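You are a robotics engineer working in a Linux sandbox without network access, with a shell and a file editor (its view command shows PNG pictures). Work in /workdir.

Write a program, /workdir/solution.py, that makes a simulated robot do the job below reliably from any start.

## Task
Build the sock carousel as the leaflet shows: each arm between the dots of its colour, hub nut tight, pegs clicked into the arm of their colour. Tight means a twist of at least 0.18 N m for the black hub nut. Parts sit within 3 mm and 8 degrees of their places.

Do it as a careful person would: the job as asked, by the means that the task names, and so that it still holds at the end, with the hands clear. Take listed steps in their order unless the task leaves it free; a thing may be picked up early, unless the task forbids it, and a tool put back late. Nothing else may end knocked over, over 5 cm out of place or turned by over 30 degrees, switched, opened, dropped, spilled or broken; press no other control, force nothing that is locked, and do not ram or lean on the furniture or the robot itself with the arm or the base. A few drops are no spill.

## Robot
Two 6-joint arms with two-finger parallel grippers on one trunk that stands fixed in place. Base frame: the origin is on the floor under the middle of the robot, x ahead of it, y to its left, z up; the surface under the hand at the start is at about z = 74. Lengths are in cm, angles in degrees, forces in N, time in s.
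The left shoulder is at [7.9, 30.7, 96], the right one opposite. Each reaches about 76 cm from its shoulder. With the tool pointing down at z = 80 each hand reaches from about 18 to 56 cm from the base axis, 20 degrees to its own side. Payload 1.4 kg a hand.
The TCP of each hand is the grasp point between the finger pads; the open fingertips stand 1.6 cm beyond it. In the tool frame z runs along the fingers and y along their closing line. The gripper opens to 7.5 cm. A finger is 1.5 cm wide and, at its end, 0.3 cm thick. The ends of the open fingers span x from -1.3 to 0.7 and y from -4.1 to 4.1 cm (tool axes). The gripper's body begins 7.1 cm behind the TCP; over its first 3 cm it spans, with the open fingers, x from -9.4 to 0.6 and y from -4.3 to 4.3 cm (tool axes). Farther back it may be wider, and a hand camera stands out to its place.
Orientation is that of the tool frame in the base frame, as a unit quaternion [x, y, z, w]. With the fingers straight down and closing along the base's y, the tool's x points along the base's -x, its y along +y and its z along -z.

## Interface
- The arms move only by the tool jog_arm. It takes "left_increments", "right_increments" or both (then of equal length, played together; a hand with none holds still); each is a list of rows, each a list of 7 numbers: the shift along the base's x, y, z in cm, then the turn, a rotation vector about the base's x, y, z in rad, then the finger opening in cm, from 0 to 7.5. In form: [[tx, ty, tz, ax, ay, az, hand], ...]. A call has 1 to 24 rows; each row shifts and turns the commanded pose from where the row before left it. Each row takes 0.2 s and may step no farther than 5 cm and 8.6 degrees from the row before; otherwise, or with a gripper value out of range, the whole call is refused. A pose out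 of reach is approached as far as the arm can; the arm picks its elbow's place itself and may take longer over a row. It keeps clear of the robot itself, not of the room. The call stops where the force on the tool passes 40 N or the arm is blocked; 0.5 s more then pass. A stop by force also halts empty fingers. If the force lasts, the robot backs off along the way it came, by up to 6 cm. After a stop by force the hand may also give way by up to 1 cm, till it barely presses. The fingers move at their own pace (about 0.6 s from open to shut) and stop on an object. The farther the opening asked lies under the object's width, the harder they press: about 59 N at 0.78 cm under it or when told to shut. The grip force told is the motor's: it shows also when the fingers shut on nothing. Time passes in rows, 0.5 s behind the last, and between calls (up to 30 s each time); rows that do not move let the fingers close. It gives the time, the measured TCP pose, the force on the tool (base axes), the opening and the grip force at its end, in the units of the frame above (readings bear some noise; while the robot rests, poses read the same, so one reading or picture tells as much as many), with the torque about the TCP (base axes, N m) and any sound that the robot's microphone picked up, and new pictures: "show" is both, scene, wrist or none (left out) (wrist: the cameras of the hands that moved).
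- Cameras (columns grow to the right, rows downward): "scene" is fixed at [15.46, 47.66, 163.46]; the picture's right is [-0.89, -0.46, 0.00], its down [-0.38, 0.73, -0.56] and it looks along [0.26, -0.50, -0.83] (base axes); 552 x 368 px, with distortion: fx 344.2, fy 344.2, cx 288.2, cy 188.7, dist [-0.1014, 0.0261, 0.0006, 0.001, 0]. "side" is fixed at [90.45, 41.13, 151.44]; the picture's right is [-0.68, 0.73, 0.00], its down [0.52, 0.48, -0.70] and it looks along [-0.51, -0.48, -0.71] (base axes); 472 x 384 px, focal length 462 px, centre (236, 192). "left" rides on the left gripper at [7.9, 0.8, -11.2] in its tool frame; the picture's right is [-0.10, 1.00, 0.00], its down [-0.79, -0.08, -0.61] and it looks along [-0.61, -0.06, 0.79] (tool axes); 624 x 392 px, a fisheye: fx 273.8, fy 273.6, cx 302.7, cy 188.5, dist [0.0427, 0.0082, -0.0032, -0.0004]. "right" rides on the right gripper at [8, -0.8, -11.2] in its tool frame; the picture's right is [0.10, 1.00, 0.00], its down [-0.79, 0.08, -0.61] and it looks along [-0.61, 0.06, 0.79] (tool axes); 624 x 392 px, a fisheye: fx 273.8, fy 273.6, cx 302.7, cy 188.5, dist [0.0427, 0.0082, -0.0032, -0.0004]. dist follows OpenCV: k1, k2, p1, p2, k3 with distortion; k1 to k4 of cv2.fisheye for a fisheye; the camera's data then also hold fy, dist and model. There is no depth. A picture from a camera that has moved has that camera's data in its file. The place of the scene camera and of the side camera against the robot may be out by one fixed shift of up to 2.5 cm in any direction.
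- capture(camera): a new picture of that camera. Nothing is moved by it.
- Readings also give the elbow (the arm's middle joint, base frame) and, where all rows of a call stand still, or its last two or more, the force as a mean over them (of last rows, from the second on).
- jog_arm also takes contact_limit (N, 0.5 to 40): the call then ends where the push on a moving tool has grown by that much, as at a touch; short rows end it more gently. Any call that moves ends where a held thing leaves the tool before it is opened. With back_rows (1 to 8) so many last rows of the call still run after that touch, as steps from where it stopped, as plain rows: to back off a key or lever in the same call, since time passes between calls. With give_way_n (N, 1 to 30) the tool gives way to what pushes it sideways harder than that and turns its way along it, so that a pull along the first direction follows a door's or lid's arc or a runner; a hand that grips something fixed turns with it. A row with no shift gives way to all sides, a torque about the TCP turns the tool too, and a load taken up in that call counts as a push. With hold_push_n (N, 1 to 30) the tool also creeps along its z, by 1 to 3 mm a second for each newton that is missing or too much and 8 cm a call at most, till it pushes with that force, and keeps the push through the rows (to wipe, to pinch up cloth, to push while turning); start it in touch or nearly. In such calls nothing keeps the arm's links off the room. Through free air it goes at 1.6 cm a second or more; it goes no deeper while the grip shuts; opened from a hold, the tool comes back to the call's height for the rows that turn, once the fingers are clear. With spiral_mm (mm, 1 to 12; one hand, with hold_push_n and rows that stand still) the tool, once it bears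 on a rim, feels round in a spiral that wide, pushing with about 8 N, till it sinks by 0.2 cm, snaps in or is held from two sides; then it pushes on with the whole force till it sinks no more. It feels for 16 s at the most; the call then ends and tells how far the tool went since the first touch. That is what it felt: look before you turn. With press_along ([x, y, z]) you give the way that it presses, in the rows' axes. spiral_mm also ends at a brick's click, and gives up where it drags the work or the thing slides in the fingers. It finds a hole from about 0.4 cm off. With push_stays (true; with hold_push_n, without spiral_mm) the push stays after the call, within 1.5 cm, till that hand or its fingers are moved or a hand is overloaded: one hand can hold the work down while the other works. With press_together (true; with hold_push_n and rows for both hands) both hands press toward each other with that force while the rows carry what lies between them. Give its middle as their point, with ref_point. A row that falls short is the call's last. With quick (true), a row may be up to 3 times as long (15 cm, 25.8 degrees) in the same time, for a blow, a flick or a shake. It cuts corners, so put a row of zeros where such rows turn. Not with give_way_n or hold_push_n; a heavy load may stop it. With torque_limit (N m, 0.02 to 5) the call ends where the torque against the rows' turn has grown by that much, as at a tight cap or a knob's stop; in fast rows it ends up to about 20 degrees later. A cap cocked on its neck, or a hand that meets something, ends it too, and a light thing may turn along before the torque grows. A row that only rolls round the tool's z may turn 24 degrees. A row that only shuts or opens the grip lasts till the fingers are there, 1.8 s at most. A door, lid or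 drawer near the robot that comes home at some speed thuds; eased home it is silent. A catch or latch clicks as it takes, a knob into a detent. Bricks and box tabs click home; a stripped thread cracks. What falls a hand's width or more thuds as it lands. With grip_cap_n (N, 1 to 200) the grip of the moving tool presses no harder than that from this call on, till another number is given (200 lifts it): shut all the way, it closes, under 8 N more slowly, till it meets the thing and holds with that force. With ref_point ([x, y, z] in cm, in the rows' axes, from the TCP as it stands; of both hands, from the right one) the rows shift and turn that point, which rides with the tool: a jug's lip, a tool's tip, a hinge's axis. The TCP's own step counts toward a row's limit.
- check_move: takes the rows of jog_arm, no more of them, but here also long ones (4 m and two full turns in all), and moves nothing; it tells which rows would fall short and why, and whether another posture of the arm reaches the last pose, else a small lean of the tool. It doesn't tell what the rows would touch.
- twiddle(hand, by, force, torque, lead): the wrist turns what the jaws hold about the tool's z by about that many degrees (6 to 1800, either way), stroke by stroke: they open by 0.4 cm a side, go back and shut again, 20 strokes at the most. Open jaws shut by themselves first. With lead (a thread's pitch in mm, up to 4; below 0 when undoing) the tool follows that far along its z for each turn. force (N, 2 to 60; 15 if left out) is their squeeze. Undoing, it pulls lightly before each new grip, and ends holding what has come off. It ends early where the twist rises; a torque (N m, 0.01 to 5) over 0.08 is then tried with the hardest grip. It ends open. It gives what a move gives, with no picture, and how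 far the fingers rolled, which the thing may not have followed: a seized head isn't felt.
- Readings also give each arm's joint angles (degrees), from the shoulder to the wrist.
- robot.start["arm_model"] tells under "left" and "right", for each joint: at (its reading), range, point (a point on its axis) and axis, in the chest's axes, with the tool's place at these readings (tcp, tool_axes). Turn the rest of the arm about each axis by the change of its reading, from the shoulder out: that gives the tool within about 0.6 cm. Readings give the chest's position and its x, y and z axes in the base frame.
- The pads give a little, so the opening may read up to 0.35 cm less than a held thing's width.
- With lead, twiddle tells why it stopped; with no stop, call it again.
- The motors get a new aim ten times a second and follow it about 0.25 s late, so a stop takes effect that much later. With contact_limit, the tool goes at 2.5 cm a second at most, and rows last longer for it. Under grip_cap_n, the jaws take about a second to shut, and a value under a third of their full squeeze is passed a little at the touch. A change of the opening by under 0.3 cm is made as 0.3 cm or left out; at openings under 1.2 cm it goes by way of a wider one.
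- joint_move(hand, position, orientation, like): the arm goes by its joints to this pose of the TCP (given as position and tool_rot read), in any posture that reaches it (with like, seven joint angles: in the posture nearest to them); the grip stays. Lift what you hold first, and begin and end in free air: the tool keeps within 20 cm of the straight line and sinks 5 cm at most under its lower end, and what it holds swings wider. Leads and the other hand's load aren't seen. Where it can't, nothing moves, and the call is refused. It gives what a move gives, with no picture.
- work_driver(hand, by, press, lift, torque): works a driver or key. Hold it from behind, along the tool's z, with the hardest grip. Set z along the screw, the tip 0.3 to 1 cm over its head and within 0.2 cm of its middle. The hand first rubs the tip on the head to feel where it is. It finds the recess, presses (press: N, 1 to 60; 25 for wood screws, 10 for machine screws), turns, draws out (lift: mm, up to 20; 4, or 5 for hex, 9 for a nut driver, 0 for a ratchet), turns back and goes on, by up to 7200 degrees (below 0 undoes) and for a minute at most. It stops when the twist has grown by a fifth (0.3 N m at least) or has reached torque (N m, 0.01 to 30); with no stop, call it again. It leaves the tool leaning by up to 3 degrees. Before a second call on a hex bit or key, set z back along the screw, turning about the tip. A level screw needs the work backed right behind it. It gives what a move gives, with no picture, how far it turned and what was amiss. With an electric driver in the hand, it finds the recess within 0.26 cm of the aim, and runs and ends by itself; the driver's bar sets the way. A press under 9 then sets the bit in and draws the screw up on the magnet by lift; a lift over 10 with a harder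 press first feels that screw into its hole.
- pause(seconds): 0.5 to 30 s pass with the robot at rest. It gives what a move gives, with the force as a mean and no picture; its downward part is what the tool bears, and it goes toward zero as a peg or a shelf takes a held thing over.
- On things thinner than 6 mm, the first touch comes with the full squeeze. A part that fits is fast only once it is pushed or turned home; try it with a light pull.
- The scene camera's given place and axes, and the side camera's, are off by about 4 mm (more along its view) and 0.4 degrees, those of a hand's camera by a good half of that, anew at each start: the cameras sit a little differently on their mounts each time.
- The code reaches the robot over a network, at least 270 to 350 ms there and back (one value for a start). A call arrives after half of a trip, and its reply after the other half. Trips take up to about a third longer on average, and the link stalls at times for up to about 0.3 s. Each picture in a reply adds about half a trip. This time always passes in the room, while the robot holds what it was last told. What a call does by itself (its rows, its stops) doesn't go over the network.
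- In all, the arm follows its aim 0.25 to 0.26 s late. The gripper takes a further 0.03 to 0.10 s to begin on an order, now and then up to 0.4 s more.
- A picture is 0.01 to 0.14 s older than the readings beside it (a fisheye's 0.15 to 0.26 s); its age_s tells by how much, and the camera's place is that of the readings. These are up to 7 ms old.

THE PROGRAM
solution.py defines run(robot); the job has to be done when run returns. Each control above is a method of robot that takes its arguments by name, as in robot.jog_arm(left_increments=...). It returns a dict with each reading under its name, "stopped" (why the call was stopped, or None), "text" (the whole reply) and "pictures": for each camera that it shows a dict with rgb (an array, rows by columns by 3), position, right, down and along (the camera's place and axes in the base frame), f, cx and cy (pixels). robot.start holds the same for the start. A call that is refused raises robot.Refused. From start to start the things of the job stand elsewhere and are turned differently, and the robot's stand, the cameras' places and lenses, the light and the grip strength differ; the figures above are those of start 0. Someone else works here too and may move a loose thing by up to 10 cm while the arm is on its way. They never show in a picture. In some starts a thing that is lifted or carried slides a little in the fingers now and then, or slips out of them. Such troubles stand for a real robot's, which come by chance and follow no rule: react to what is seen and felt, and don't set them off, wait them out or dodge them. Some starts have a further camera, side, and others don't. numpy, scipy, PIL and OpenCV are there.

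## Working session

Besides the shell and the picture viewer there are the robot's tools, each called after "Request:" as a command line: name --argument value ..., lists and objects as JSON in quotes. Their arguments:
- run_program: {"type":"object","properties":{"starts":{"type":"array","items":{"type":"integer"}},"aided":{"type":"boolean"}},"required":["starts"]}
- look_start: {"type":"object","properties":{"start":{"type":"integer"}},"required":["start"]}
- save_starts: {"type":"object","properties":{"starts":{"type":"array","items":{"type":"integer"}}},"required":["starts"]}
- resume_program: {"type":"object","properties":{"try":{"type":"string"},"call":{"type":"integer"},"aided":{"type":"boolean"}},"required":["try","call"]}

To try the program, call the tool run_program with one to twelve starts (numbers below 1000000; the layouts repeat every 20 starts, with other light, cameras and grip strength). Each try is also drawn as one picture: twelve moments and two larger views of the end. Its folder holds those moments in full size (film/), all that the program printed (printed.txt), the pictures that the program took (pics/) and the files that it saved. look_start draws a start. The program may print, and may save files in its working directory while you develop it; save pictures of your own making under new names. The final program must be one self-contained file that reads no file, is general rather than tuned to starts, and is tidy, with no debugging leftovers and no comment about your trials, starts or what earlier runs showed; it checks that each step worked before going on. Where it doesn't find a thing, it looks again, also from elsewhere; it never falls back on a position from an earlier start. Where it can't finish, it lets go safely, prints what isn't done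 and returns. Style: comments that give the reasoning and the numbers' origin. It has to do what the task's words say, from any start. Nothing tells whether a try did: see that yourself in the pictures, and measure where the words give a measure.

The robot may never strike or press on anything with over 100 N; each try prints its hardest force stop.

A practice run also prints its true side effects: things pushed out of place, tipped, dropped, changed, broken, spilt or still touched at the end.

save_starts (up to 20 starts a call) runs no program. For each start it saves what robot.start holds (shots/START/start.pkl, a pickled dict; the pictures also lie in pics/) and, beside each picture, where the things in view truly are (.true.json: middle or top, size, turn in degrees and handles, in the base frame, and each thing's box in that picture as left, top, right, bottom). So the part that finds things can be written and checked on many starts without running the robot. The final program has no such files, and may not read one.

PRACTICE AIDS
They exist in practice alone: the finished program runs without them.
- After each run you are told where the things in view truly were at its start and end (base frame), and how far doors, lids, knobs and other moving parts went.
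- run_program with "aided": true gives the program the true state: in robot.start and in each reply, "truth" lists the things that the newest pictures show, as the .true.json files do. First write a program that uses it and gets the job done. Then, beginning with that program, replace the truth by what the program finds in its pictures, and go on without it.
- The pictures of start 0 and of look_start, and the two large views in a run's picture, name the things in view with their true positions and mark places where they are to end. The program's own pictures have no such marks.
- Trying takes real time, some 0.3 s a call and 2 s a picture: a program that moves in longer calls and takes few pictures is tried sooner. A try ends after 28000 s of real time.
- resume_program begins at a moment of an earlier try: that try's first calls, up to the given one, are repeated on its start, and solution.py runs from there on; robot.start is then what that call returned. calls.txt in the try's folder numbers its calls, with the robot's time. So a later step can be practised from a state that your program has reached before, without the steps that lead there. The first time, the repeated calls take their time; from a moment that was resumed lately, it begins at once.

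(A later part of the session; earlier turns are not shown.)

Request:
run_program --starts '[100,101,102,103,104,105,106,107,108,109,110,111]'

```text
start 100: the program ran to its end; ended at 1583 s after 719 calls; force stops 0; side effects: none; picture: runs/028_start100/film.png
truly, at the start (base frame, cm): red carousel arm middle [32.5, -36.0, 75.6], turned -90.0 degrees; orange carousel arm middle [32.5, 14.0, 75.6], turned -90.0 degrees; yellow carousel arm middle [37.5, -36.0, 75.6], turned -90.0 degrees; green carousel arm middle [42.5, 14.0, 75.6], turned -90.0 degrees; blue carousel arm middle [42.5, -36.0, 75.6], turned -90.0 degrees; purple carousel arm middle [37.5, 14.0, 75.6], turned -90.0 degrees; red swivel peg middle [55.0, 9.5, 78.7], turned 0.0 degrees; red swivel peg middle [49.0, -41.9, 78.7], turned 0.0 degrees; orange swivel peg middle [49.0, 14.7, 78.7], turned 0.0 degrees; orange swivel peg middle [49.0, -31.5, 78.7], turned 0.0 degrees; yellow swivel peg middle [55.0, -41.9, 78.7], turned 0.0 degrees; yellow swivel peg middle [55.0, 14.7, 78.7], turned 0.0 degrees; green swivel peg middle [55.0, -31.5, 78.7], turned 0.0 degrees; green swivel peg middle [49.0, 19.9, 78.7], turned 0.0 degrees; blue swivel peg middle [49.0, -36.7, 78.7], turned 0.0 degrees; blue swivel peg middle [49.0, 9.5, 78.7], turned 0.0 degrees
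truly, at the end (base frame, cm): red carousel arm middle [44.5, -19.5, 76.4], turned 89.0 degrees; orange carousel arm middle [51.3, -15.6, 76.4], turned 149.0 degrees; yellow carousel arm middle [51.5, -7.7, 76.4], turned 29.0 degrees; green carousel arm middle [44.7, -3.7, 76.4], turned -91.0 degrees; blue carousel arm middle [37.8, -7.5, 76.4], turned -31.0 degrees; purple carousel arm middle [37.6, -15.4, 76.4], turned -151.0 degrees; red swivel peg middle [44.5, -17.0, 79.8], turned -47.0 degrees; red swivel peg middle [44.4, -22.0, 79.8], turned 15.0 degrees; orange swivel peg middle [49.2, -14.3, 79.8], turned -46.0 degrees; orange swivel peg middle [53.5, -16.9, 79.8], turned 14.0 degrees; yellow swivel peg middle [49.3, -8.9, 79.8], turned 29.0 degrees; yellow swivel peg middle [53.7, -6.5, 79.8], turned -30.0 degrees; green swivel peg middle [44.6, -6.2, 79.8], turned 29.0 degrees; green swivel peg middle [44.7, -1.2, 79.8], turned -31.0 degrees; blue swivel peg middle [39.9, -8.8, 79.8], turned 29.0 degrees; blue swivel peg middle [35.6, -6.2, 79.8], turned -46.0 degrees

start 101: the program ran to its end; ended at 1506 s after 697 calls; force stops 1, the hardest at 40 N; side effects: none; picture: runs/028_start101/film.png
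truly, at the start (base frame, cm): red carousel arm middle [32.5, -36.0, 75.6], turned -90.0 degrees; orange carousel arm middle [32.5, 14.0, 75.6], turned -90.0 degrees; yellow carousel arm middle [37.5, -36.0, 75.6], turned -90.0 degrees; green carousel arm middle [42.5, 14.0, 75.6], turned -90.0 degrees; blue carousel arm middle [42.5, -36.0, 75.6], turned -90.0 degrees; purple carousel arm middle [37.5, 14.0, 75.6], turned -90.0 degrees; red swivel peg middle [55.0, 9.5, 78.7], turned 0.0 degrees; red swivel peg middle [49.0, -41.9, 78.7], turned 0.0 degrees; orange swivel peg middle [49.0, 14.7, 78.7], turned 0.0 degrees; orange swivel peg middle [49.0, -31.5, 78.7], turned 0.0 degrees; yellow swivel peg middle [55.0, -41.9, 78.7], turned 0.0 degrees; yellow swivel peg middle [55.0, 14.7, 78.7], turned 0.0 degrees; green swivel peg middle [55.0, -31.5, 78.7], turned 0.0 degrees; green swivel peg middle [49.0, 19.9, 78.7], turned 0.0 degrees; blue swivel peg middle [49.0, -36.7, 78.7], turned 0.0 degrees; blue swivel peg middle [49.0, 9.5, 78.7], turned 0.0 degrees
truly, at the end (base frame, cm): red carousel arm middle [44.0, -20.3, 76.4], turned 87.0 degrees; orange carousel arm middle [51.0, -16.7, 76.4], turned 147.0 degrees; yellow carousel arm middle [51.5, -8.8, 76.4], turned 27.0 degrees; green carousel arm middle [44.8, -4.5, 76.4], turned -93.0 degrees; blue carousel arm middle [37.8, -8.0, 76.4], turned -33.0 degrees; purple carousel arm middle [37.4, -16.0, 76.4], turned -153.0 degrees; red swivel peg middle [44.1, -17.8, 79.8], turned -49.0 degrees; red swivel peg middle [43.8, -22.9, 79.8], turned 12.0 degrees; orange swivel peg middle [48.9, -15.3, 79.8], turned -48.0 degrees; orange swivel peg middle [53.1, -18.1, 79.8], turned 12.0 degrees; yellow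 swivel peg middle [53.7, -7.7, 79.8], turned 28.0 degrees; yellow swivel peg middle [49.3, -9.9, 79.8], turned -47.0 degrees; green swivel peg middle [44.7, -7.0, 79.8], turned 27.0 degrees; green swivel peg middle [45.0, -2.0, 79.8], turned -48.0 degrees; blue swivel peg middle [39.9, -9.4, 79.8], turned 27.0 degrees; blue swivel peg middle [35.7, -6.7, 79.8], turned -63.0 degrees

start 102: the program ran to its end; ended at 1731 s after 794 calls; force stops 0; side effects: none; picture: runs/028_start102/film.png
truly, at the start (base frame, cm): red carousel arm middle [37.5, -26.0, 75.6], turned -90.0 degrees; orange carousel arm middle [37.5, 24.0, 75.6], turned -90.0 degrees; yellow carousel arm middle [42.5, -26.0, 75.6], turned -90.0 degrees; green carousel arm middle [47.5, 24.0, 75.6], turned -90.0 degrees; blue carousel arm middle [47.5, -26.0, 75.6], turned -90.0 degrees; purple carousel arm middle [42.5, 24.0, 75.6], turned -90.0 degrees; red swivel peg middle [60.0, 19.5, 78.7], turned 0.0 degrees; red swivel peg middle [54.0, -31.9, 78.7], turned 0.0 degrees; orange swivel peg middle [54.0, 24.7, 78.7], turned 0.0 degrees; orange swivel peg middle [54.0, -21.5, 78.7], turned 0.0 degrees; yellow swivel peg middle [60.0, -31.9, 78.7], turned 0.0 degrees; yellow swivel peg middle [60.0, 24.7, 78.7], turned 0.0 degrees; green swivel peg middle [60.0, -21.5, 78.7], turned 0.0 degrees; green swivel peg middle [54.0, 29.9, 78.7], turned 0.0 degrees; blue swivel peg middle [54.0, -26.7, 78.7], turned 0.0 degrees; blue swivel peg middle [54.0, 19.5, 78.7], turned 0.0 degrees
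truly, at the end (base frame, cm): red carousel arm middle [52.1, -7.2, 76.4], turned -92.0 degrees; orange carousel arm middle [59.2, -3.6, 76.4], turned -32.0 degrees; yellow carousel arm middle [59.4, 4.3, 76.4], turned -152.0 degrees; green carousel arm middle [52.8, 8.5, 76.4], turned -92.0 degrees; blue carousel arm middle [45.8, 4.9, 76.4], turned 148.0 degrees; purple carousel arm middle [45.5, -3.0, 76.4], turned 28.0 degrees; red swivel peg middle [52.2, -4.7, 79.8], turned -32.0 degrees; red swivel peg middle [52.0, -9.7, 79.8], turned 28.0 degrees; orange swivel peg middle [57.1, -2.2, 79.8], turned -32.0 degrees; orange swivel peg middle [61.3, -4.9, 79.8], turned 28.0 degrees; yellow swivel peg middle [57.2, 3.2, 79.8], turned 28.0 degrees; yellow swivel peg middle [61.6, 5.5, 79.8], turned -17.0 degrees; green swivel peg middle [52.7, 6.0, 79.8], turned 44.0 degrees; green swivel peg middle [52.9, 11.0, 79.8], turned -17.0 degrees; blue swivel peg middle [43.7, 6.2, 79.8], turned 43.0 degrees; blue swivel peg middle [47.9, 3.5, 79.8], turned -32.0 degrees

start 103: the program ran to its end; ended at 1495 s after 701 calls; force stops 0; side effects: none; picture: runs/028_start103/film.png
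truly, at the start (base frame, cm): red carousel arm middle [27.5, -31.0, 75.6], turned -90.0 degrees; orange carousel arm middle [27.5, 19.0, 75.6], turned -90.0 degrees; yellow carousel arm middle [32.5, -31.0, 75.6], turned -90.0 degrees; green carousel arm middle [37.9, 17.9, 75.6], turned 83.0 degrees; blue carousel arm middle [37.5, -31.0, 75.6], turned -90.0 degrees; purple carousel arm middle [32.5, 19.0, 75.6], turned -90.0 degrees; red swivel peg middle [50.0, 14.5, 78.7], turned 0.0 degrees; red swivel peg middle [44.0, -36.9, 78.7], turned 0.0 degrees; orange swivel peg middle [44.0, 19.7, 78.7], turned 0.0 degrees; orange swivel peg middle [44.0, -26.5, 78.7], turned 0.0 degrees; yellow swivel peg middle [50.0, -36.9, 78.7], turned 0.0 degrees; yellow swivel peg middle [50.0, 19.7, 78.7], turned 0.0 degrees; green swivel peg middle [50.0, -26.5, 78.7], turned 0.0 degrees; green swivel peg middle [44.0, 24.9, 78.7], turned 0.0 degrees; blue swivel peg middle [44.0, -31.7, 78.7], turned 0.0 degrees; blue swivel peg middle [44.0, 14.5, 78.7], turned 0.0 degrees
truly, at the end (base frame, cm): red carousel arm middle [37.2, -13.7, 76.4], turned -99.0 degrees; orange carousel arm middle [44.5, -10.8, 76.4], turned 141.0 degrees; yellow carousel arm middle [45.7, -3.0, 76.4], turned -158.0 degrees; green carousel arm middle [39.5, 1.9, 76.4], turned 81.0 degrees; blue carousel arm middle [32.1, -1.0, 76.4], turned 142.0 degrees; purple carousel arm middle [31.0, -8.8, 76.4], turned 22.0 degrees; red swivel peg middle [37.5, -11.2, 79.8], turned -54.0 degrees; red swivel peg middle [36.8, -16.2, 79.8], turned 22.0 degrees; orange swivel peg middle [42.5, -9.2, 79.8], turned -39.0 degrees; orange swivel peg middle [46.5, -12.4, 79.8], turned 21.0 degrees; yellow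 swivel peg middle [43.3, -3.9, 79.8], turned 37.0 degrees; yellow swivel peg middle [48.0, -2.0, 79.8], turned -38.0 degrees; green swivel peg middle [39.1, -0.5, 79.8], turned 52.0 degrees; green swivel peg middle [39.8, 4.4, 79.8], turned -39.0 degrees; blue swivel peg middle [34.1, -2.5, 79.8], turned 51.0 degrees; blue swivel peg middle [30.2, 0.6, 79.8], turned -54.0 degrees

start 104: the program ran to its end; ended at 1519 s after 700 calls; force stops 0; side effects: none; picture: runs/028_start104/film.png
truly, at the start (base frame, cm): red carousel arm middle [27.5, -31.0, 75.6], turned -90.0 degrees; orange carousel arm middle [27.5, 19.0, 75.6], turned -90.0 degrees; yellow carousel arm middle [32.5, -31.0, 75.6], turned -90.0 degrees; green carousel arm middle [37.5, 19.0, 75.6], turned -90.0 degrees; blue carousel arm middle [37.5, -31.0, 75.6], turned -90.0 degrees; purple carousel arm middle [32.5, 19.0, 75.6], turned -90.0 degrees; red swivel peg middle [50.0, 14.5, 78.7], turned 0.0 degrees; red swivel peg middle [44.0, -36.9, 78.7], turned 0.0 degrees; orange swivel peg middle [44.0, 19.7, 78.7], turned 0.0 degrees; orange swivel peg middle [44.0, -26.5, 78.7], turned 0.0 degrees; yellow swivel peg middle [50.0, -36.9, 78.7], turned 0.0 degrees; yellow swivel peg middle [50.0, 19.7, 78.7], turned 0.0 degrees; green swivel peg middle [50.0, -26.5, 78.7], turned 0.0 degrees; green swivel peg middle [44.0, 24.9, 78.7], turned 0.0 degrees; blue swivel peg middle [44.0, -31.7, 78.7], turned 0.0 degrees; blue swivel peg middle [44.0, 14.5, 78.7], turned 0.0 degrees
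truly, at the end (base frame, cm): red carousel arm middle [37.7, -14.0, 76.4], turned 85.0 degrees; orange carousel arm middle [44.8, -10.7, 76.4], turned 145.0 degrees; yellow carousel arm middle [45.5, -2.8, 76.4], turned 25.0 degrees; green carousel arm middle [39.1, 1.8, 76.4], turned -95.0 degrees; blue carousel arm middle [31.9, -1.6, 76.4], turned -35.0 degrees; purple carousel arm middle [31.1, -9.5, 76.4], turned 25.0 degrees; red swivel peg middle [37.9, -11.5, 79.8], turned -50.0 degrees; red swivel peg middle [37.5, -16.5, 79.8], turned 25.0 degrees; orange swivel peg middle [42.8, -9.2, 79.8], turned -50.0 degrees; orange swivel peg middle [46.9, -12.1, 79.8], turned 25.0 degrees; yellow swivel peg middle [43.3, -3.9, 79.8], turned 40.0 degrees; yellow swivel peg middle [47.8, -1.8, 79.8], turned -34.0 degrees; green swivel peg middle [38.8, -0.7, 79.8], turned 40.0 degrees; green swivel peg middle [39.3, 4.3, 79.8], turned -35.0 degrees; blue swivel peg middle [33.9, -3.0, 79.8], turned 40.0 degrees; blue swivel peg middle [29.8, -0.1, 79.8], turned -50.0 degrees

start 105: the program ran to its end; ended at 2210 s after 997 calls; force stops 0; side effects: none; picture: runs/028_start105/film.png
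truly, at the start (base frame, cm): red carousel arm middle [37.5, -21.0, 75.6], turned -90.0 degrees; orange carousel arm middle [37.5, 29.0, 75.6], turned -90.0 degrees; yellow carousel arm middle [42.5, -21.0, 75.6], turned -90.0 degrees; green carousel arm middle [47.5, 29.0, 75.6], turned -90.0 degrees; blue carousel arm middle [47.5, -21.0, 75.6], turned -90.0 degrees; purple carousel arm middle [42.5, 29.0, 75.6], turned -90.0 degrees; red swivel peg middle [60.0, 24.5, 78.7], turned 0.0 degrees; red swivel peg middle [54.0, -26.9, 78.7], turned 0.0 degrees; orange swivel peg middle [54.0, 29.7, 78.7], turned 0.0 degrees; orange swivel peg middle [54.0, -16.5, 78.7], turned 0.0 degrees; yellow swivel peg middle [60.0, -26.9, 78.7], turned 0.0 degrees; yellow swivel peg middle [60.0, 29.7, 78.7], turned 0.0 degrees; green swivel peg middle [60.0, -16.5, 78.7], turned 0.0 degrees; green swivel peg middle [54.0, 34.9, 78.7], turned 0.0 degrees; blue swivel peg middle [54.0, -21.7, 78.7], turned 0.0 degrees; blue swivel peg middle [54.0, 24.5, 78.7], turned 0.0 degrees
truly, at the end (base frame, cm): red carousel arm middle [51.7, -3.9, 76.4], turned -92.0 degrees; orange carousel arm middle [58.7, -0.2, 76.4], turned -32.0 degrees; yellow carousel arm middle [58.8, 7.7, 76.4], turned -152.0 degrees; green carousel arm middle [52.2, 11.9, 76.5], turned -92.0 degrees; blue carousel arm middle [45.2, 8.1, 76.4], turned 148.0 degrees; purple carousel arm middle [45.0, 0.2, 76.4], turned 28.0 degrees; red swivel peg middle [51.8, -1.4, 79.8], turned -33.0 degrees; red swivel peg middle [54.0, -26.9, 78.7], turned 0.0 degrees; orange swivel peg middle [56.5, 1.1, 79.8], turned -33.0 degrees; orange swivel peg middle [53.4, -16.5, 78.8], turned 1.0 degrees; yellow swivel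 peg middle [56.6, 6.5, 79.8], turned 29.0 degrees; yellow swivel peg middle [60.1, 29.7, 78.7], turned 0.0 degrees; green swivel peg middle [57.3, -16.5, 77.9], turned 2.0 degrees; green swivel peg middle [54.1, 34.9, 78.7], turned 0.0 degrees; blue swivel peg middle [54.0, -21.7, 78.7], turned 0.0 degrees; blue swivel peg middle [47.3, 6.8, 79.8], turned -32.0 degrees

start 106: the program ran to its end; ended at 1549 s after 713 calls; force stops 0; side effects: none; picture: runs/028_start106/film.png
truly, at the start (base frame, cm): red carousel arm middle [27.5, -31.0, 75.6], turned -90.0 degrees; orange carousel arm middle [27.5, 19.0, 75.6], turned -90.0 degrees; yellow carousel arm middle [32.5, -31.0, 75.6], turned -90.0 degrees; green carousel arm middle [37.5, 19.0, 75.6], turned -90.0 degrees; blue carousel arm middle [37.5, -31.0, 75.6], turned -90.0 degrees; purple carousel arm middle [32.5, 19.0, 75.6], turned -90.0 degrees; red swivel peg middle [50.0, 14.5, 78.7], turned 0.0 degrees; red swivel peg middle [44.0, -36.9, 78.7], turned 0.0 degrees; orange swivel peg middle [44.0, 19.7, 78.7], turned 0.0 degrees; orange swivel peg middle [44.0, -26.5, 78.7], turned 0.0 degrees; yellow swivel peg middle [50.0, -36.9, 78.7], turned 0.0 degrees; yellow swivel peg middle [50.0, 19.7, 78.7], turned 0.0 degrees; green swivel peg middle [50.0, -26.5, 78.7], turned 0.0 degrees; green swivel peg middle [44.0, 24.9, 78.7], turned 0.0 degrees; blue swivel peg middle [44.0, -31.7, 78.7], turned 0.0 degrees; blue swivel peg middle [44.0, 14.5, 78.7], turned 0.0 degrees
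truly, at the end (base frame, cm): red carousel arm middle [38.8, -14.0, 76.4], turned 90.0 degrees; orange carousel arm middle [45.6, -10.0, 76.4], turned -30.0 degrees; yellow carousel arm middle [45.7, -2.1, 76.4], turned 30.0 degrees; green carousel arm middle [38.8, 1.8, 76.4], turned -90.0 degrees; blue carousel arm middle [31.9, -2.1, 76.4], turned 150.0 degrees; purple carousel arm middle [31.9, -10.0, 76.4], turned 30.0 degrees; red swivel peg middle [38.8, -11.5, 79.8], turned -45.0 degrees; red swivel peg middle [38.8, -16.5, 79.8], turned 30.0 degrees; orange swivel peg middle [43.4, -8.7, 79.8], turned -45.0 degrees; orange swivel peg middle [47.8, -11.2, 79.8], turned 30.0 degrees; yellow swivel peg middle [43.5, -3.4, 79.8], turned 45.0 degrees; yellow swivel peg middle [47.8, -0.9, 79.8], turned -30.0 degrees; green swivel peg middle [38.8, -0.7, 79.8], turned 46.0 degrees; green swivel peg middle [38.8, 4.3, 79.8], turned -44.0 degrees; blue swivel peg middle [34.1, -3.3, 79.8], turned 46.0 degrees; blue swivel peg middle [29.8, -0.8, 79.8], turned -60.0 degrees

start 107: the program ran to its end; ended at 1524 s after 684 calls; force stops 1, the hardest at 52 N; side effects: none; picture: runs/028_start107/film.png
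truly, at the start (base frame, cm): red carousel arm middle [32.5, -41.0, 75.6], turned -90.0 degrees; orange carousel arm middle [32.5, 9.0, 75.6], turned -90.0 degrees; yellow carousel arm middle [37.5, -41.0, 75.6], turned -90.0 degrees; green carousel arm middle [42.5, 9.0, 75.6], turned -90.0 degrees; blue carousel arm middle [42.5, -41.0, 75.6], turned -90.0 degrees; purple carousel arm middle [37.5, 9.0, 75.6], turned -90.0 degrees; red swivel peg middle [55.0, 4.5, 78.7], turned 0.0 degrees; red swivel peg middle [49.0, -46.9, 78.7], turned 0.0 degrees; orange swivel peg middle [49.0, 9.7, 78.7], turned 0.0 degrees; orange swivel peg middle [49.0, -36.5, 78.7], turned 0.0 degrees; yellow swivel peg middle [55.0, -46.9, 78.7], turned 0.0 degrees; yellow swivel peg middle [55.0, 9.7, 78.7], turned 0.0 degrees; green swivel peg middle [55.0, -36.5, 78.7], turned 0.0 degrees; green swivel peg middle [49.0, 14.9, 78.7], turned 0.0 degrees; blue swivel peg middle [49.0, -41.7, 78.7], turned 0.0 degrees; blue swivel peg middle [49.0, 4.5, 78.7], turned 0.0 degrees
truly, at the end (base frame, cm): red carousel arm middle [44.8, -24.0, 76.4], turned 90.0 degrees; orange carousel arm middle [51.6, -20.1, 76.4], turned 150.0 degrees; yellow carousel arm middle [51.8, -12.2, 76.4], turned 30.0 degrees; green carousel arm middle [44.9, -8.1, 76.4], turned -90.0 degrees; blue carousel arm middle [38.1, -12.1, 76.4], turned -30.0 degrees; purple carousel arm middle [38.0, -19.9, 76.4], turned -150.0 degrees; red swivel peg middle [44.8, -21.5, 79.8], turned -46.0 degrees; red swivel peg middle [44.8, -26.5, 79.8], turned 0.0 degrees; orange swivel peg middle [53.8, -21.3, 79.8], turned 29.0 degrees; orange swivel peg middle [49.5, -18.8, 79.8], turned 15.0 degrees; yellow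 swivel peg middle [53.9, -10.9, 79.8], turned 16.0 degrees; yellow swivel peg middle [49.6, -13.4, 79.8], turned -44.0 degrees; green swivel peg middle [44.9, -10.6, 79.8], turned 30.0 degrees; green swivel peg middle [44.9, -5.6, 79.8], turned -45.0 degrees; blue swivel peg middle [40.2, -13.3, 79.8], turned 30.0 degrees; blue swivel peg middle [35.9, -10.8, 79.8], turned -60.0 degrees

start 108: the program ran to its end; ended at 1718 s after 791 calls; force stops 0; side effects: none; picture: runs/028_start108/film.png
truly, at the start (base frame, cm): red carousel arm middle [37.5, -21.0, 75.6], turned -90.0 degrees; orange carousel arm middle [37.4, 27.9, 75.6], turned -86.0 degrees; yellow carousel arm middle [42.5, -21.0, 75.6], turned -90.0 degrees; green carousel arm middle [47.5, 29.0, 75.6], turned -90.0 degrees; blue carousel arm middle [47.5, -21.0, 75.6], turned -90.0 degrees; purple carousel arm middle [42.5, 29.0, 75.6], turned -90.0 degrees; red swivel peg middle [60.0, 24.5, 78.7], turned 0.0 degrees; red swivel peg middle [54.0, -26.9, 78.7], turned 0.0 degrees; orange swivel peg middle [54.0, 29.7, 78.7], turned 0.0 degrees; orange swivel peg middle [54.0, -16.5, 78.7], turned 0.0 degrees; yellow swivel peg middle [60.0, -26.9, 78.7], turned 0.0 degrees; yellow swivel peg middle [60.0, 29.7, 78.7], turned 0.0 degrees; green swivel peg middle [60.0, -16.5, 78.7], turned 0.0 degrees; green swivel peg middle [54.0, 34.9, 78.7], turned 0.0 degrees; blue swivel peg middle [54.0, -21.7, 78.7], turned 0.0 degrees; blue swivel peg middle [54.0, 24.5, 78.7], turned 0.0 degrees
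truly, at the end (base frame, cm): red carousel arm middle [52.5, -3.7, 76.4], turned -95.0 degrees; orange carousel arm middle [59.7, -0.3, 76.4], turned -35.0 degrees; yellow carousel arm middle [60.3, 7.6, 76.4], turned -155.0 degrees; green carousel arm middle [53.9, 12.1, 76.4], turned -95.0 degrees; blue carousel arm middle [46.7, 8.8, 76.4], turned -35.0 degrees; purple carousel arm middle [46.1, 0.9, 76.4], turned 25.0 degrees; red swivel peg middle [52.7, -1.2, 79.8], turned -35.0 degrees; red swivel peg middle [52.3, -6.2, 79.8], turned 26.0 degrees; orange swivel peg middle [57.7, 1.1, 79.8], turned -34.0 degrees; orange swivel peg middle [61.8, -1.7, 79.8], turned 25.0 degrees; yellow swivel peg middle [58.1, 6.5, 79.8], turned 40.0 degrees; yellow swivel peg middle [62.6, 8.6, 79.8], turned -19.0 degrees; green swivel peg middle [53.7, 9.6, 79.8], turned 42.0 degrees; green swivel peg middle [54.1, 14.6, 79.8], turned -20.0 degrees; blue swivel peg middle [44.7, 10.2, 79.8], turned 41.0 degrees; blue swivel peg middle [48.8, 7.4, 79.8], turned -35.0 degrees

start 109: the program ran to its end; ended at 1496 s after 692 calls; force stops 1, the hardest at 40 N; side effects: none; picture: runs/028_start109/film.png
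truly, at the start (base frame, cm): red carousel arm middle [27.5, -31.0, 75.6], turned -90.0 degrees; orange carousel arm middle [27.5, 19.0, 75.6], turned -90.0 degrees; yellow carousel arm middle [32.5, -31.0, 75.6], turned -90.0 degrees; green carousel arm middle [37.5, 19.0, 75.6], turned -90.0 degrees; blue carousel arm middle [37.5, -31.0, 75.6], turned -90.0 degrees; purple carousel arm middle [32.5, 19.0, 75.6], turned -90.0 degrees; red swivel peg middle [50.0, 14.5, 78.7], turned 0.0 degrees; red swivel peg middle [44.0, -36.9, 78.7], turned 0.0 degrees; orange swivel peg middle [44.0, 19.7, 78.7], turned 0.0 degrees; orange swivel peg middle [44.0, -26.5, 78.7], turned 0.0 degrees; yellow swivel peg middle [50.0, -36.9, 78.7], turned 0.0 degrees; yellow swivel peg middle [50.0, 19.7, 78.7], turned 0.0 degrees; green swivel peg middle [50.0, -26.5, 78.7], turned 0.0 degrees; green swivel peg middle [44.0, 24.9, 78.7], turned 0.0 degrees; blue swivel peg middle [44.0, -31.7, 78.7], turned 0.0 degrees; blue swivel peg middle [44.0, 14.5, 78.7], turned 0.0 degrees
truly, at the end (base frame, cm): red carousel arm middle [38.6, -14.5, 76.4], turned -90.0 degrees; orange carousel arm middle [45.4, -10.5, 76.4], turned 150.0 degrees; yellow carousel arm middle [45.5, -2.6, 76.4], turned -150.0 degrees; green carousel arm middle [38.6, 1.3, 76.4], turned -90.0 degrees; blue carousel arm middle [31.8, -2.6, 76.4], turned 150.0 degrees; purple carousel arm middle [31.8, -10.5, 76.4], turned 30.0 degrees; red swivel peg middle [38.6, -12.0, 79.8], turned -45.0 degrees; red swivel peg middle [38.6, -16.9, 79.8], turned 30.0 degrees; orange swivel peg middle [43.3, -9.2, 79.8], turned -45.0 degrees; orange swivel peg middle [47.6, -11.7, 79.8], turned 30.0 degrees; yellow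 swivel peg middle [43.3, -3.8, 79.8], turned 45.0 degrees; yellow swivel peg middle [47.6, -1.4, 79.8], turned -30.0 degrees; green swivel peg middle [38.6, -1.2, 79.8], turned 45.0 degrees; green swivel peg middle [38.6, 3.8, 79.8], turned -45.0 degrees; blue swivel peg middle [34.0, -3.9, 79.8], turned 45.0 degrees; blue swivel peg middle [29.6, -1.4, 79.8], turned -61.0 degrees

start 110: the program ran to its end; ended at 1767 s after 794 calls; force stops 0; side effects: none; picture: runs/028_start110/film.png
truly, at the start (base frame, cm): red carousel arm middle [37.5, -26.0, 75.6], turned -90.0 degrees; orange carousel arm middle [37.5, 24.0, 75.6], turned -90.0 degrees; yellow carousel arm middle [42.5, -26.0, 75.6], turned -90.0 degrees; green carousel arm middle [47.5, 24.0, 75.6], turned -90.0 degrees; blue carousel arm middle [47.5, -26.0, 75.6], turned -90.0 degrees; purple carousel arm middle [42.5, 24.0, 75.6], turned -90.0 degrees; red swivel peg middle [60.0, 19.5, 78.7], turned 0.0 degrees; red swivel peg middle [54.0, -31.9, 78.7], turned 0.0 degrees; orange swivel peg middle [54.0, 24.7, 78.7], turned 0.0 degrees; orange swivel peg middle [54.0, -21.5, 78.7], turned 0.0 degrees; yellow swivel peg middle [60.0, -31.9, 78.7], turned 0.0 degrees; yellow swivel peg middle [60.0, 24.7, 78.7], turned 0.0 degrees; green swivel peg middle [60.0, -21.5, 78.7], turned 0.0 degrees; green swivel peg middle [54.0, 29.9, 78.7], turned 0.0 degrees; blue swivel peg middle [54.0, -26.7, 78.7], turned 0.0 degrees; blue swivel peg middle [54.0, 19.5, 78.7], turned 0.0 degrees
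truly, at the end (base frame, cm): red carousel arm middle [52.0, -8.7, 76.4], turned -88.0 degrees; orange carousel arm middle [58.7, -4.5, 76.4], turned -28.0 degrees; yellow carousel arm middle [58.5, 3.3, 76.4], turned -148.0 degrees; green carousel arm middle [51.5, 7.1, 76.4], turned -88.0 degrees; blue carousel arm middle [44.7, 2.9, 76.4], turned 152.0 degrees; purple carousel arm middle [45.0, -5.0, 76.4], turned 32.0 degrees; red swivel peg middle [51.9, -6.2, 79.8], turned -43.0 degrees; red swivel peg middle [52.0, -11.2, 79.8], turned 17.0 degrees; orange swivel peg middle [56.5, -3.3, 79.8], turned -28.0 degrees; orange swivel peg middle [60.9, -5.7, 79.8], turned 16.0 degrees; yellow swivel peg middle [56.3, 2.0, 79.8], turned 32.0 degrees; yellow swivel peg middle [60.6, 4.7, 79.8], turned -28.0 degrees; green swivel peg middle [51.6, 4.6, 79.8], turned 32.0 degrees; green swivel peg middle [51.4, 9.6, 79.8], turned -28.0 degrees; blue swivel peg middle [42.5, 4.1, 79.8], turned 47.0 degrees; blue swivel peg middle [46.9, 1.7, 79.8], turned -28.0 degrees

start 111: the program ran to its end; ended at 1644 s after 760 calls; force stops 0; side effects: none; picture: runs/028_start111/film.png
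truly, at the start (base frame, cm): red carousel arm middle [37.5, -21.0, 75.6], turned -90.0 degrees; orange carousel arm middle [37.5, 29.0, 75.6], turned -90.0 degrees; yellow carousel arm middle [42.5, -21.0, 75.6], turned -90.0 degrees; green carousel arm middle [47.5, 29.0, 75.6], turned -90.0 degrees; blue carousel arm middle [46.5, -20.0, 75.6], turned 89.0 degrees; purple carousel arm middle [42.5, 29.0, 75.6], turned -90.0 degrees; red swivel peg middle [60.0, 24.5, 78.7], turned 0.0 degrees; red swivel peg middle [54.0, -26.9, 78.7], turned 0.0 degrees; orange swivel peg middle [54.0, 29.7, 78.7], turned 0.0 degrees; orange swivel peg middle [54.0, -16.5, 78.7], turned 0.0 degrees; yellow swivel peg middle [60.0, -26.9, 78.7], turned 0.0 degrees; yellow swivel peg middle [60.0, 29.7, 78.7], turned 0.0 degrees; green swivel peg middle [60.0, -16.5, 78.7], turned 0.0 degrees; green swivel peg middle [54.0, 34.9, 78.7], turned 0.0 degrees; blue swivel peg middle [54.0, -21.7, 78.7], turned 0.0 degrees; blue swivel peg middle [54.0, 24.5, 78.7], turned 0.0 degrees
truly, at the end (base frame, cm): red carousel arm middle [51.1, -3.7, 76.4], turned -88.0 degrees; orange carousel arm middle [57.8, 0.5, 76.4], turned -27.0 degrees; yellow carousel arm middle [57.5, 8.4, 76.4], turned -148.0 degrees; green carousel arm middle [50.5, 12.1, 76.4], turned -88.0 degrees; blue carousel arm middle [43.8, 7.9, 76.4], turned 152.0 degrees; purple carousel arm middle [44.2, 0.0, 76.4], turned 33.0 degrees; red swivel peg middle [51.0, -1.2, 79.8], turned -28.0 degrees; red swivel peg middle [51.2, -6.2, 79.8], turned 33.0 degrees; orange swivel peg middle [55.6, 1.7, 79.8], turned -28.0 degrees; orange swivel peg middle [60.0, -0.7, 79.8], turned 32.0 degrees; yellow swivel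 peg middle [55.4, 7.1, 79.8], turned 32.0 degrees; yellow swivel peg middle [59.6, 9.8, 79.8], turned -28.0 degrees; green swivel peg middle [50.6, 9.6, 79.8], turned 49.0 degrees; green swivel peg middle [50.4, 14.6, 79.8], turned -28.0 degrees; blue swivel peg middle [41.6, 9.1, 79.8], turned 47.0 degrees; blue swivel peg middle [46.0, 6.7, 79.8], turned -28.0 degrees
```

```bash
cd /workdir; for d in runs/028_*; do echo == $d; grep "PRINT" $d/log.txt | cut -c1-160; done
```

```text
== runs/028_start100
[ 144  326.2] PRINT the purple arm is not between the fingers
[ 146  329.3] PRINT the purple arm is not where it was
[ 719 1582.9] PRINT The carousel is built.
== runs/028_start101
[ 563 1210.2] PRINT the left hand was stopped: stopped in row 3 (left hand): the force on the tool passed its limit at 40 N (the readings are from after the sto
[ 697 1505.4] PRINT The carousel is built.
== runs/028_start102
[ 794 1730.9] PRINT The carousel is built.
== runs/028_start103
[ 701 1495.0] PRINT The carousel is built.
== runs/028_start104
[ 700 1518.5] PRINT The carousel is built.
== runs/028_start105
[  92  213.2] PRINT the blue arm is not where it was
[ 513 1154.5] PRINT the right hand was stopped: stopped in row 4 (right hand): the arm was blocked; the commanded pose is now the measured one
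[ 530 1186.8] PRINT the right hand was stopped: stopped in row 4 (right hand): the arm was blocked; the commanded pose is now the measured one
[ 546 1224.6] PRINT the green peg is not where it was
[ 690 1533.3] PRINT the green peg is not to be found
[ 724 1608.6] PRINT the green peg is not to be found
[ 758 1683.5] PRINT the green peg is not to be found
[ 792 1757.7] PRINT the green peg is not to be found
[ 826 1832.2] PRINT the green peg is not to be found
[ 860 1907.6] PRINT the green peg is not to be found
[ 894 1982.6] PRINT the green peg is not to be found
[ 928 2057.2] PRINT the green peg is not to be found
[ 962 2131.6] PRINT the green peg is not to be found
[ 996 2206.3] PRINT the green peg is not to be found
[ 997 2209.9] PRINT Not done: the green peg is not fitted, the orange peg is not fitted, the red peg is not fitted, the purple peg is not fitted, the blue peg i
== runs/028_start106
[  43  103.1] PRINT the red arm is not where it was
[ 713 1548.4] PRINT The carousel is built.
== runs/028_start107
[ 572 1275.9] PRINT the left hand was stopped: stopped in row 3 (left hand): the force on the tool passed its limit at 52 N (the readings are from after the sto
[ 684 1524.3] PRINT The carousel is built.
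== runs/028_start108
[ 791 1718.2] PRINT The carousel is built.
== runs/028_start109
[ 640 1387.8] PRINT the left hand was stopped: stopped in row 4 (left hand): the force on the tool passed its limit at 40 N (the readings are from after the sto
[ 692 1495.6] PRINT The carousel is built.
== runs/028_start110
[ 794 1767.1] PRINT The carousel is built.
== runs/028_start111
[ 760 1643.4] PRINT The carousel is built.
```

View /workdir/runs/028_start105/film.png

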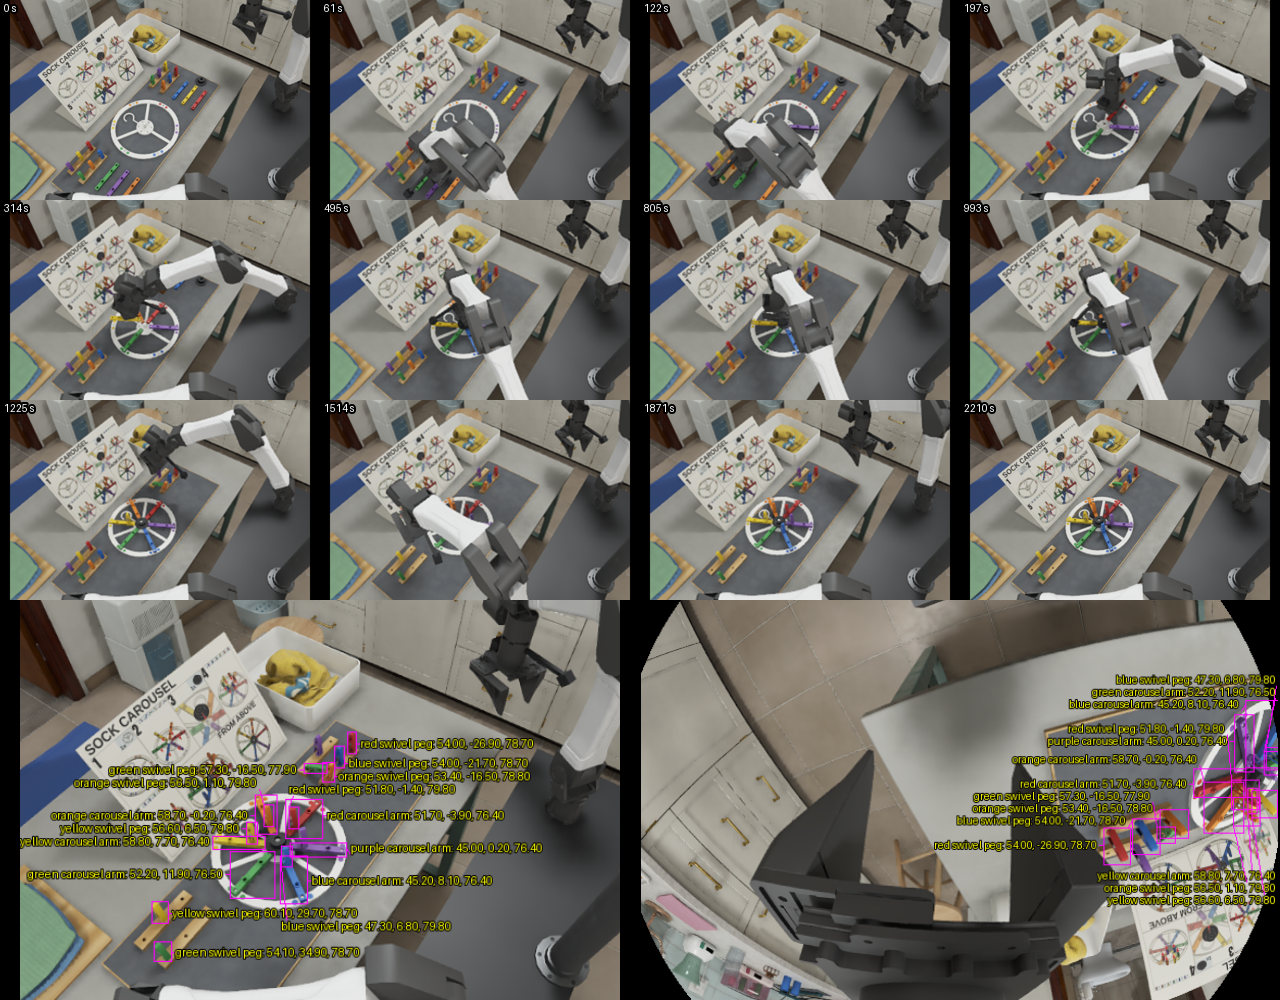

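```bash
cd /workdir; awk '{n=substr($0,2,4)+0; if(n>=494 && n<=550) print}' runs/028_start105/log.txt | cut -c1-260
```

```text
[ 494 1116.8]   width 1.12
[ 495 1116.8]   look124 r sup 0.90 corr [-0.06  0.02  0.02 -0.07  0.    0.14] wheel [50.03  4.05] 0.5 51/62 green peg 4/4 off [0. 0. 0. 0. 0. 0.] 
[ 496 1119.4]   route room 3.0 rows 21 top 91.5
[ 498 1124.9]   look125 r sup 0.91 corr [ 0.16 -0.06 -0.25 -0.55 -0.13 -0.36] wheel [50.13  4.12] 0.1 101/105 green peg 21/22 off [-0.02 -0.    0.01 -0.02  0.16  0.01] 
[ 499 1129.2]     stroke [-0.2  -0.03  0.63 -0.28  0.29 -0.1 ]
[ 500 1129.2]   look126 r sup 0.91 corr [ 0.01  0.02 -0.04 -0.03  0.04 -0.04] wheel [50.12  4.17] 0.1 93/97 green peg 21/21 off [-0.02 -0.    0.01  0.04  0.26  0.01]  foot [0.2  0.34 1.3 ]
[ 501 1133.5]     stroke [-0.06 -0.05  0.02 -0.34  0.06 -0.  ]
[ 502 1133.5]   look127 r sup 0.92 corr [ 0.   -0.   -0.03 -0.08  0.09  0.18] wheel [50.15  4.17] 0.1 87/93 green peg 18/18 off [-0.02  0.   -0.   -0.01  0.21  0.  ]  foot [0.14 0.12 0.44]
[ 503 1138.0]     stroke [ 0.07  0.03 -0.07 -0.01  0.06  0.03]
[ 504 1138.0]   look128 r sup 0.92 corr [ 0.03  0.01  0.1   0.13 -0.11 -0.08] wheel [50.16  4.17] 0.2 87/91 green peg 18/18 off [-0.02 -0.    0.    0.01  0.23  0.  ]  foot [-0.04 -0.06  0.55]
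[ 504 1138.0]   settled [ 0.09  0.06 -0.05 -0.17  0.34 -0.04] q [41.76 48.49 74.84 13.71  2.91  3.28] lag [ 0.27  1.6   1.13 -1.96  1.12  0.8 ]
[ 513 1154.5]   TEXT ['stops so far: 1', 'stopped in row 4 (right hand): the arm was blocked; the commanded pose is now the measured one']
[ 513 1154.5] PRINT the right hand was stopped: stopped in row 4 (right hand): the arm was blocked; the commanded pose is now the measured one
[ 513 1154.5] ==== STEP green peg
[ 513 1154.5]   route room 3.7 rows 8 top 87.0
[ 514 1157.3]   TEXT ['stops so far: 1']
[ 515 1157.3]   look129 r sup 0.89 corr [-0.02  0.11 -0.01 -0.05  0.04  0.21] wheel [50.28  4.33] -0.1 99/105 green peg 15/18 off [-0.01 -0.01  0.   -0.09  0.12  0.  ]  foot [1.23 1.44 1.3 ]
[ 516 1161.6]   TEXT ['stops so far: 1']
[ 516 1161.6]     stroke [-1.05 -0.16 -1.22 -1.84  2.88  0.41]
[ 517 1161.6]   look130 r sup 0.93 corr [ 0.07 -0.17  0.03  0.06 -0.02 -0.18] wheel [50.32  4.31] -0.1 94/101 green peg 10/11 off [-0.01 -0.   -0.   -0.04  0.07  0.  ]  foot [ 0.46  1.29 -0.6 ]
[ 518 1166.0]   TEXT ['stops so far: 1']
[ 518 1166.0]     stroke [ 0.03 -0.06  0.02 -0.06  0.25 -0.1 ]
[ 519 1166.0]   look131 r sup 0.92 corr [-0.11  0.04 -0.01 -0.04  0.01 -0.07] wheel [50.33  4.33] -0.5 85/90 green peg 18/18 off [-0.02 -0.   -0.   -0.01  0.23  0.  ]  foot [0.1  0.2  0.56]
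[ 520 1170.4]   TEXT ['stops so far: 1']
[ 520 1170.4]     stroke [-0.02  0.01 -0.   -0.06 -0.06  0.03]
[ 521 1170.4]   look132 r sup 0.92 corr [-0.02  0.01 -0.01  0.07 -0.07 -0.05] wheel [50.33  4.32] -0.5 85/89 green peg 18/18 off [-0.02 -0.    0.    0.    0.22  0.  ]  foot [0.01 0.05 0.62]
[ 521 1170.4]   settled [-0.03  0.01  0.02 -0.28  0.16 -0.04] q [41.76 48.2  76.   11.54  2.65  2.76] lag [ 0.07 -0.46  1.89 -3.6   0.39  1.05]
[ 522 1173.1]   TEXT ['stops so far: 1']
[ 523 1174.8]   TEXT ['stops so far: 1']
[ 524 1176.4]   TEXT ['stops so far: 1']
[ 525 1178.0]   TEXT ['stops so far: 1']
[ 526 1179.7]   TEXT ['stops so far: 1']
[ 527 1181.3]   TEXT ['stops so far: 1']
[ 528 1183.0]   TEXT ['stops so far: 1']
[ 529 1184.7]   TEXT ['stops so far: 1']
[ 530 1186.8]   TEXT ['stops so far: 2', 'stopped in row 4 (right hand): the arm was blocked; the commanded pose is now the measured one']
[ 530 1186.8] PRINT the right hand was stopped: stopped in row 4 (right hand): the arm was blocked; the commanded pose is now the measured one
[ 530 1186.8]   PUT BACK green peg
[ 530 1186.8]   route room 3.2 rows 23 top 91.8
[ 531 1192.5]   TEXT ['stops so far: 2']
[ 532 1193.5]   TEXT ['stops so far: 2']
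[ 533 1193.5]   look133 r sup 0.93 corr [-0.14  0.48  0.18  0.66  0.02  1.01] wheel [50.36  4.38] -0.3 56/67 green peg 8/8 off [-0.    0.    0.    0.01  0.04  0.  ] 
[ 534 1198.0]   TEXT ['stops so far: 2']
[ 534 1198.0]     stroke [-0.87 -0.09 -0.64  0.79  2.84  0.53]
[ 535 1198.0]   look134 r sup 0.93 corr [ 0.12 -0.41  0.08 -0.23 -0.16 -0.58] wheel [50.33  4.33] -0.2 53/62 green peg 11/11 off [-0.   -0.   -0.   -0.03  0.   -0.  ] 
[ 536 1202.5]   TEXT ['stops so far: 2']
[ 536 1202.5]     stroke [-0.34  0.06 -0.75 -0.04  0.78 -0.04]
[ 537 1206.1]   TEXT ['stops so far: 2']
[ 537 1206.1]     stroke [-0.07  0.13 -0.54  0.18  0.42  0.04]
[ 538 1209.7]   TEXT ['stops so far: 2']
[ 538 1209.7]     stroke [-0.17  0.07 -0.22 -0.15  0.16 -0.07]
[ 539 1213.3]   TEXT ['stops so far: 2']
[ 539 1213.3]     stroke [ 0.01  0.03  0.01 -0.14  0.27 -0.08]
[ 540 1213.3]   look135 r sup 0.91 corr [-0.01  0.01 -0.06  0.05  0.05 -0.03] wheel [50.35  4.35] -0.3 51/59 green peg 4/4 off [-0. -0. -0. -0.  0.  0.] 
[ 540 1213.3]   settled [ 0.    0.03 -0.06 -0.08  0.32 -0.1 ] q [ 17.14  41.95  90.56   4.61 -10.82 -12.75] lag [ 0.68  0.06  0.47 -2.42 -0.96  1.19]
[ 541 1216.1]   TEXT ['stops so far: 2']
[ 542 1217.2]   TEXT ['stops so far: 2']
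[ 543 1219.2]   TEXT ["right hand out of reach, approached as far as the arm can: row 1 (row 1: the arm can't take that pose from this posture; short by 0.0 cm and 4.0 degrees)", 'stops so far: 2']
[ 543 1219.2]   width 3.0
[ 544 1221.3]   TEXT ['stops so far: 2']
[ 544 1221.3] ==== STEP green peg
[ 544 1221.3]   pick right green peg lean 35 [ 16.51  47.08  81.86  14.04  -9.21 -13.12]
[ 544 1221.3]   route room 4.4 rows 8 top 88.2
[ 545 1224.6]   TEXT ['stops so far: 2']
[ 546 1224.6]   look136 r sup 0.85 corr [-0.08  0.38 -0.01 -0.05 -0.06  0.33] wheel [50.4   4.42] -0.5 56/62 green peg 0/34 off [0. 0. 0. 0. 0. 0.] 
[ 546 1224.6] PRINT the green peg is not where it was
[ 546 1224.6] ==== STEP orange peg
[ 546 1224.6]   pick left orange peg lean 30 [ 0.29 38.05 96.12 17.07 -2.51  0.08]
[ 546 1224.6]   route room 11.4 rows 24 top 96.1
[ 547 1231.4]   TEXT ['stops so far: 2']
[ 548 1233.1]   TEXT ['stops so far: 2']
[ 548 1233.1]   route room 12.0 rows 20 top 96.0
[ 549 1238.3]   TEXT ['stops so far: 2']
[ 550 1238.3]   look137 l sup 0.91 corr [ 0.16 -0.09  0.28 -1.02 -0.13 -0.34] wheel [50.38  4.36] -0.8 58/77 orange peg 14/14 off [-0.   -0.01  0.    0.05  0.01 -0.6 ] 
```

```bash
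cd /workdir; for d in runs/028_*; do echo -n "$d: "; grep "pressed" $d/log.txt | sed -E 's/.*pressed (True|False) calls ([0-9]+).*/\2/' | tr '\n' ' '; echo; done; grep "pressed\|STEP" runs/028_start105/log.txt | head -30 | cut -c1-160; sed -n 505,515p runs/028_start105/calls.txt | cut -c1-300
```

```text
runs/028_start100: 5 5 6 4 6 5 5 5 5 5 5 5 
runs/028_start101: 5 6 6 5 5 5 4 6 5 5 5 
runs/028_start102: 6 5 5 5 5 6 6 6 5 5 6 6 
runs/028_start103: 5 5 5 5 5 5 5 5 6 5 5 5 
runs/028_start104: 6 5 5 5 5 5 5 4 5 6 5 5 
runs/028_start105: 6 5 6 5 6 
runs/028_start106: 6 5 5 5 5 6 5 6 6 5 5 5 
runs/028_start107: 5 5 5 6 5 5 6 5 4 6 5 
runs/028_start108: 5 5 6 5 5 5 6 5 5 5 6 5 
runs/028_start109: 5 5 5 5 6 6 5 5 5 5 5 
runs/028_start110: 6 5 6 5 5 5 6 5 5 6 5 5 
runs/028_start111: 6 5 5 5 5 5 5 5 5 5 5 5 
[  14   40.6] ==== STEP purple arm
[  41  101.8] ==== STEP green arm
[  65  153.1] ==== STEP red arm
[  90  208.9] ==== STEP blue arm
[  92  213.2] ==== STEP orange arm
[ 118  273.8] ==== STEP yellow arm
[ 149  346.4] ==== STEP blue arm
[ 174  405.2] ==== STEP nut
[ 194  449.3] ==== STEP nut
[ 460 1038.2] ==== STEP yellow peg
[ 484 1096.4]   pressed True calls 6 height 1.77 [ 0.18  0.21 -1.81  0.49 -0.76  0.33]
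[ 488 1101.0] ==== STEP green peg
[ 513 1154.5] ==== STEP green peg
[ 544 1221.3] ==== STEP green peg
[ 546 1224.6] ==== STEP orange peg
[ 570 1282.9]   pressed True calls 5 height 1.59 [ 0.29 -0.17 -1.62 -0.52 -0.93  0.45]
[ 574 1288.3] ==== STEP red peg
[ 597 1339.3]   pressed True calls 6 height 1.45 [ 0.07 -0.03 -1.49 -0.06 -0.1   0.12]
[ 601 1344.4] ==== STEP purple peg
[ 624 1394.7]   pressed True calls 5 height 1.55 [-0.01 -0.01 -1.59  0.05 -0.02  0.24]
[ 628 1399.6] ==== STEP blue peg
[ 651 1448.8]   pressed True calls 6 height 1.51 [ 0.07  0.08 -1.49  0.14 -0.15  0.4 ]
505 1140.8 s jog_arm
506 1142.4 s jog_arm
507 1144.1 s jog_arm
508 1145.7 s jog_arm
509 1147.3 s jog_arm
510 1149.0 s jog_arm
511 1150.7 s jog_arm
512 1152.3 s jog_arm
513 1154.5 s jog_arm
514 1157.3 s jog_arm
515 1157.6 s capture
```

```bash
cd /workdir/dev; python rp.py 028_start105 128,129,132,135 1 2; ls ../runs/028_start105/ | head -20
```

```text
calls.txt
film
film.png
log.pkl
log.txt
pics
printed.txt
solution.py
```

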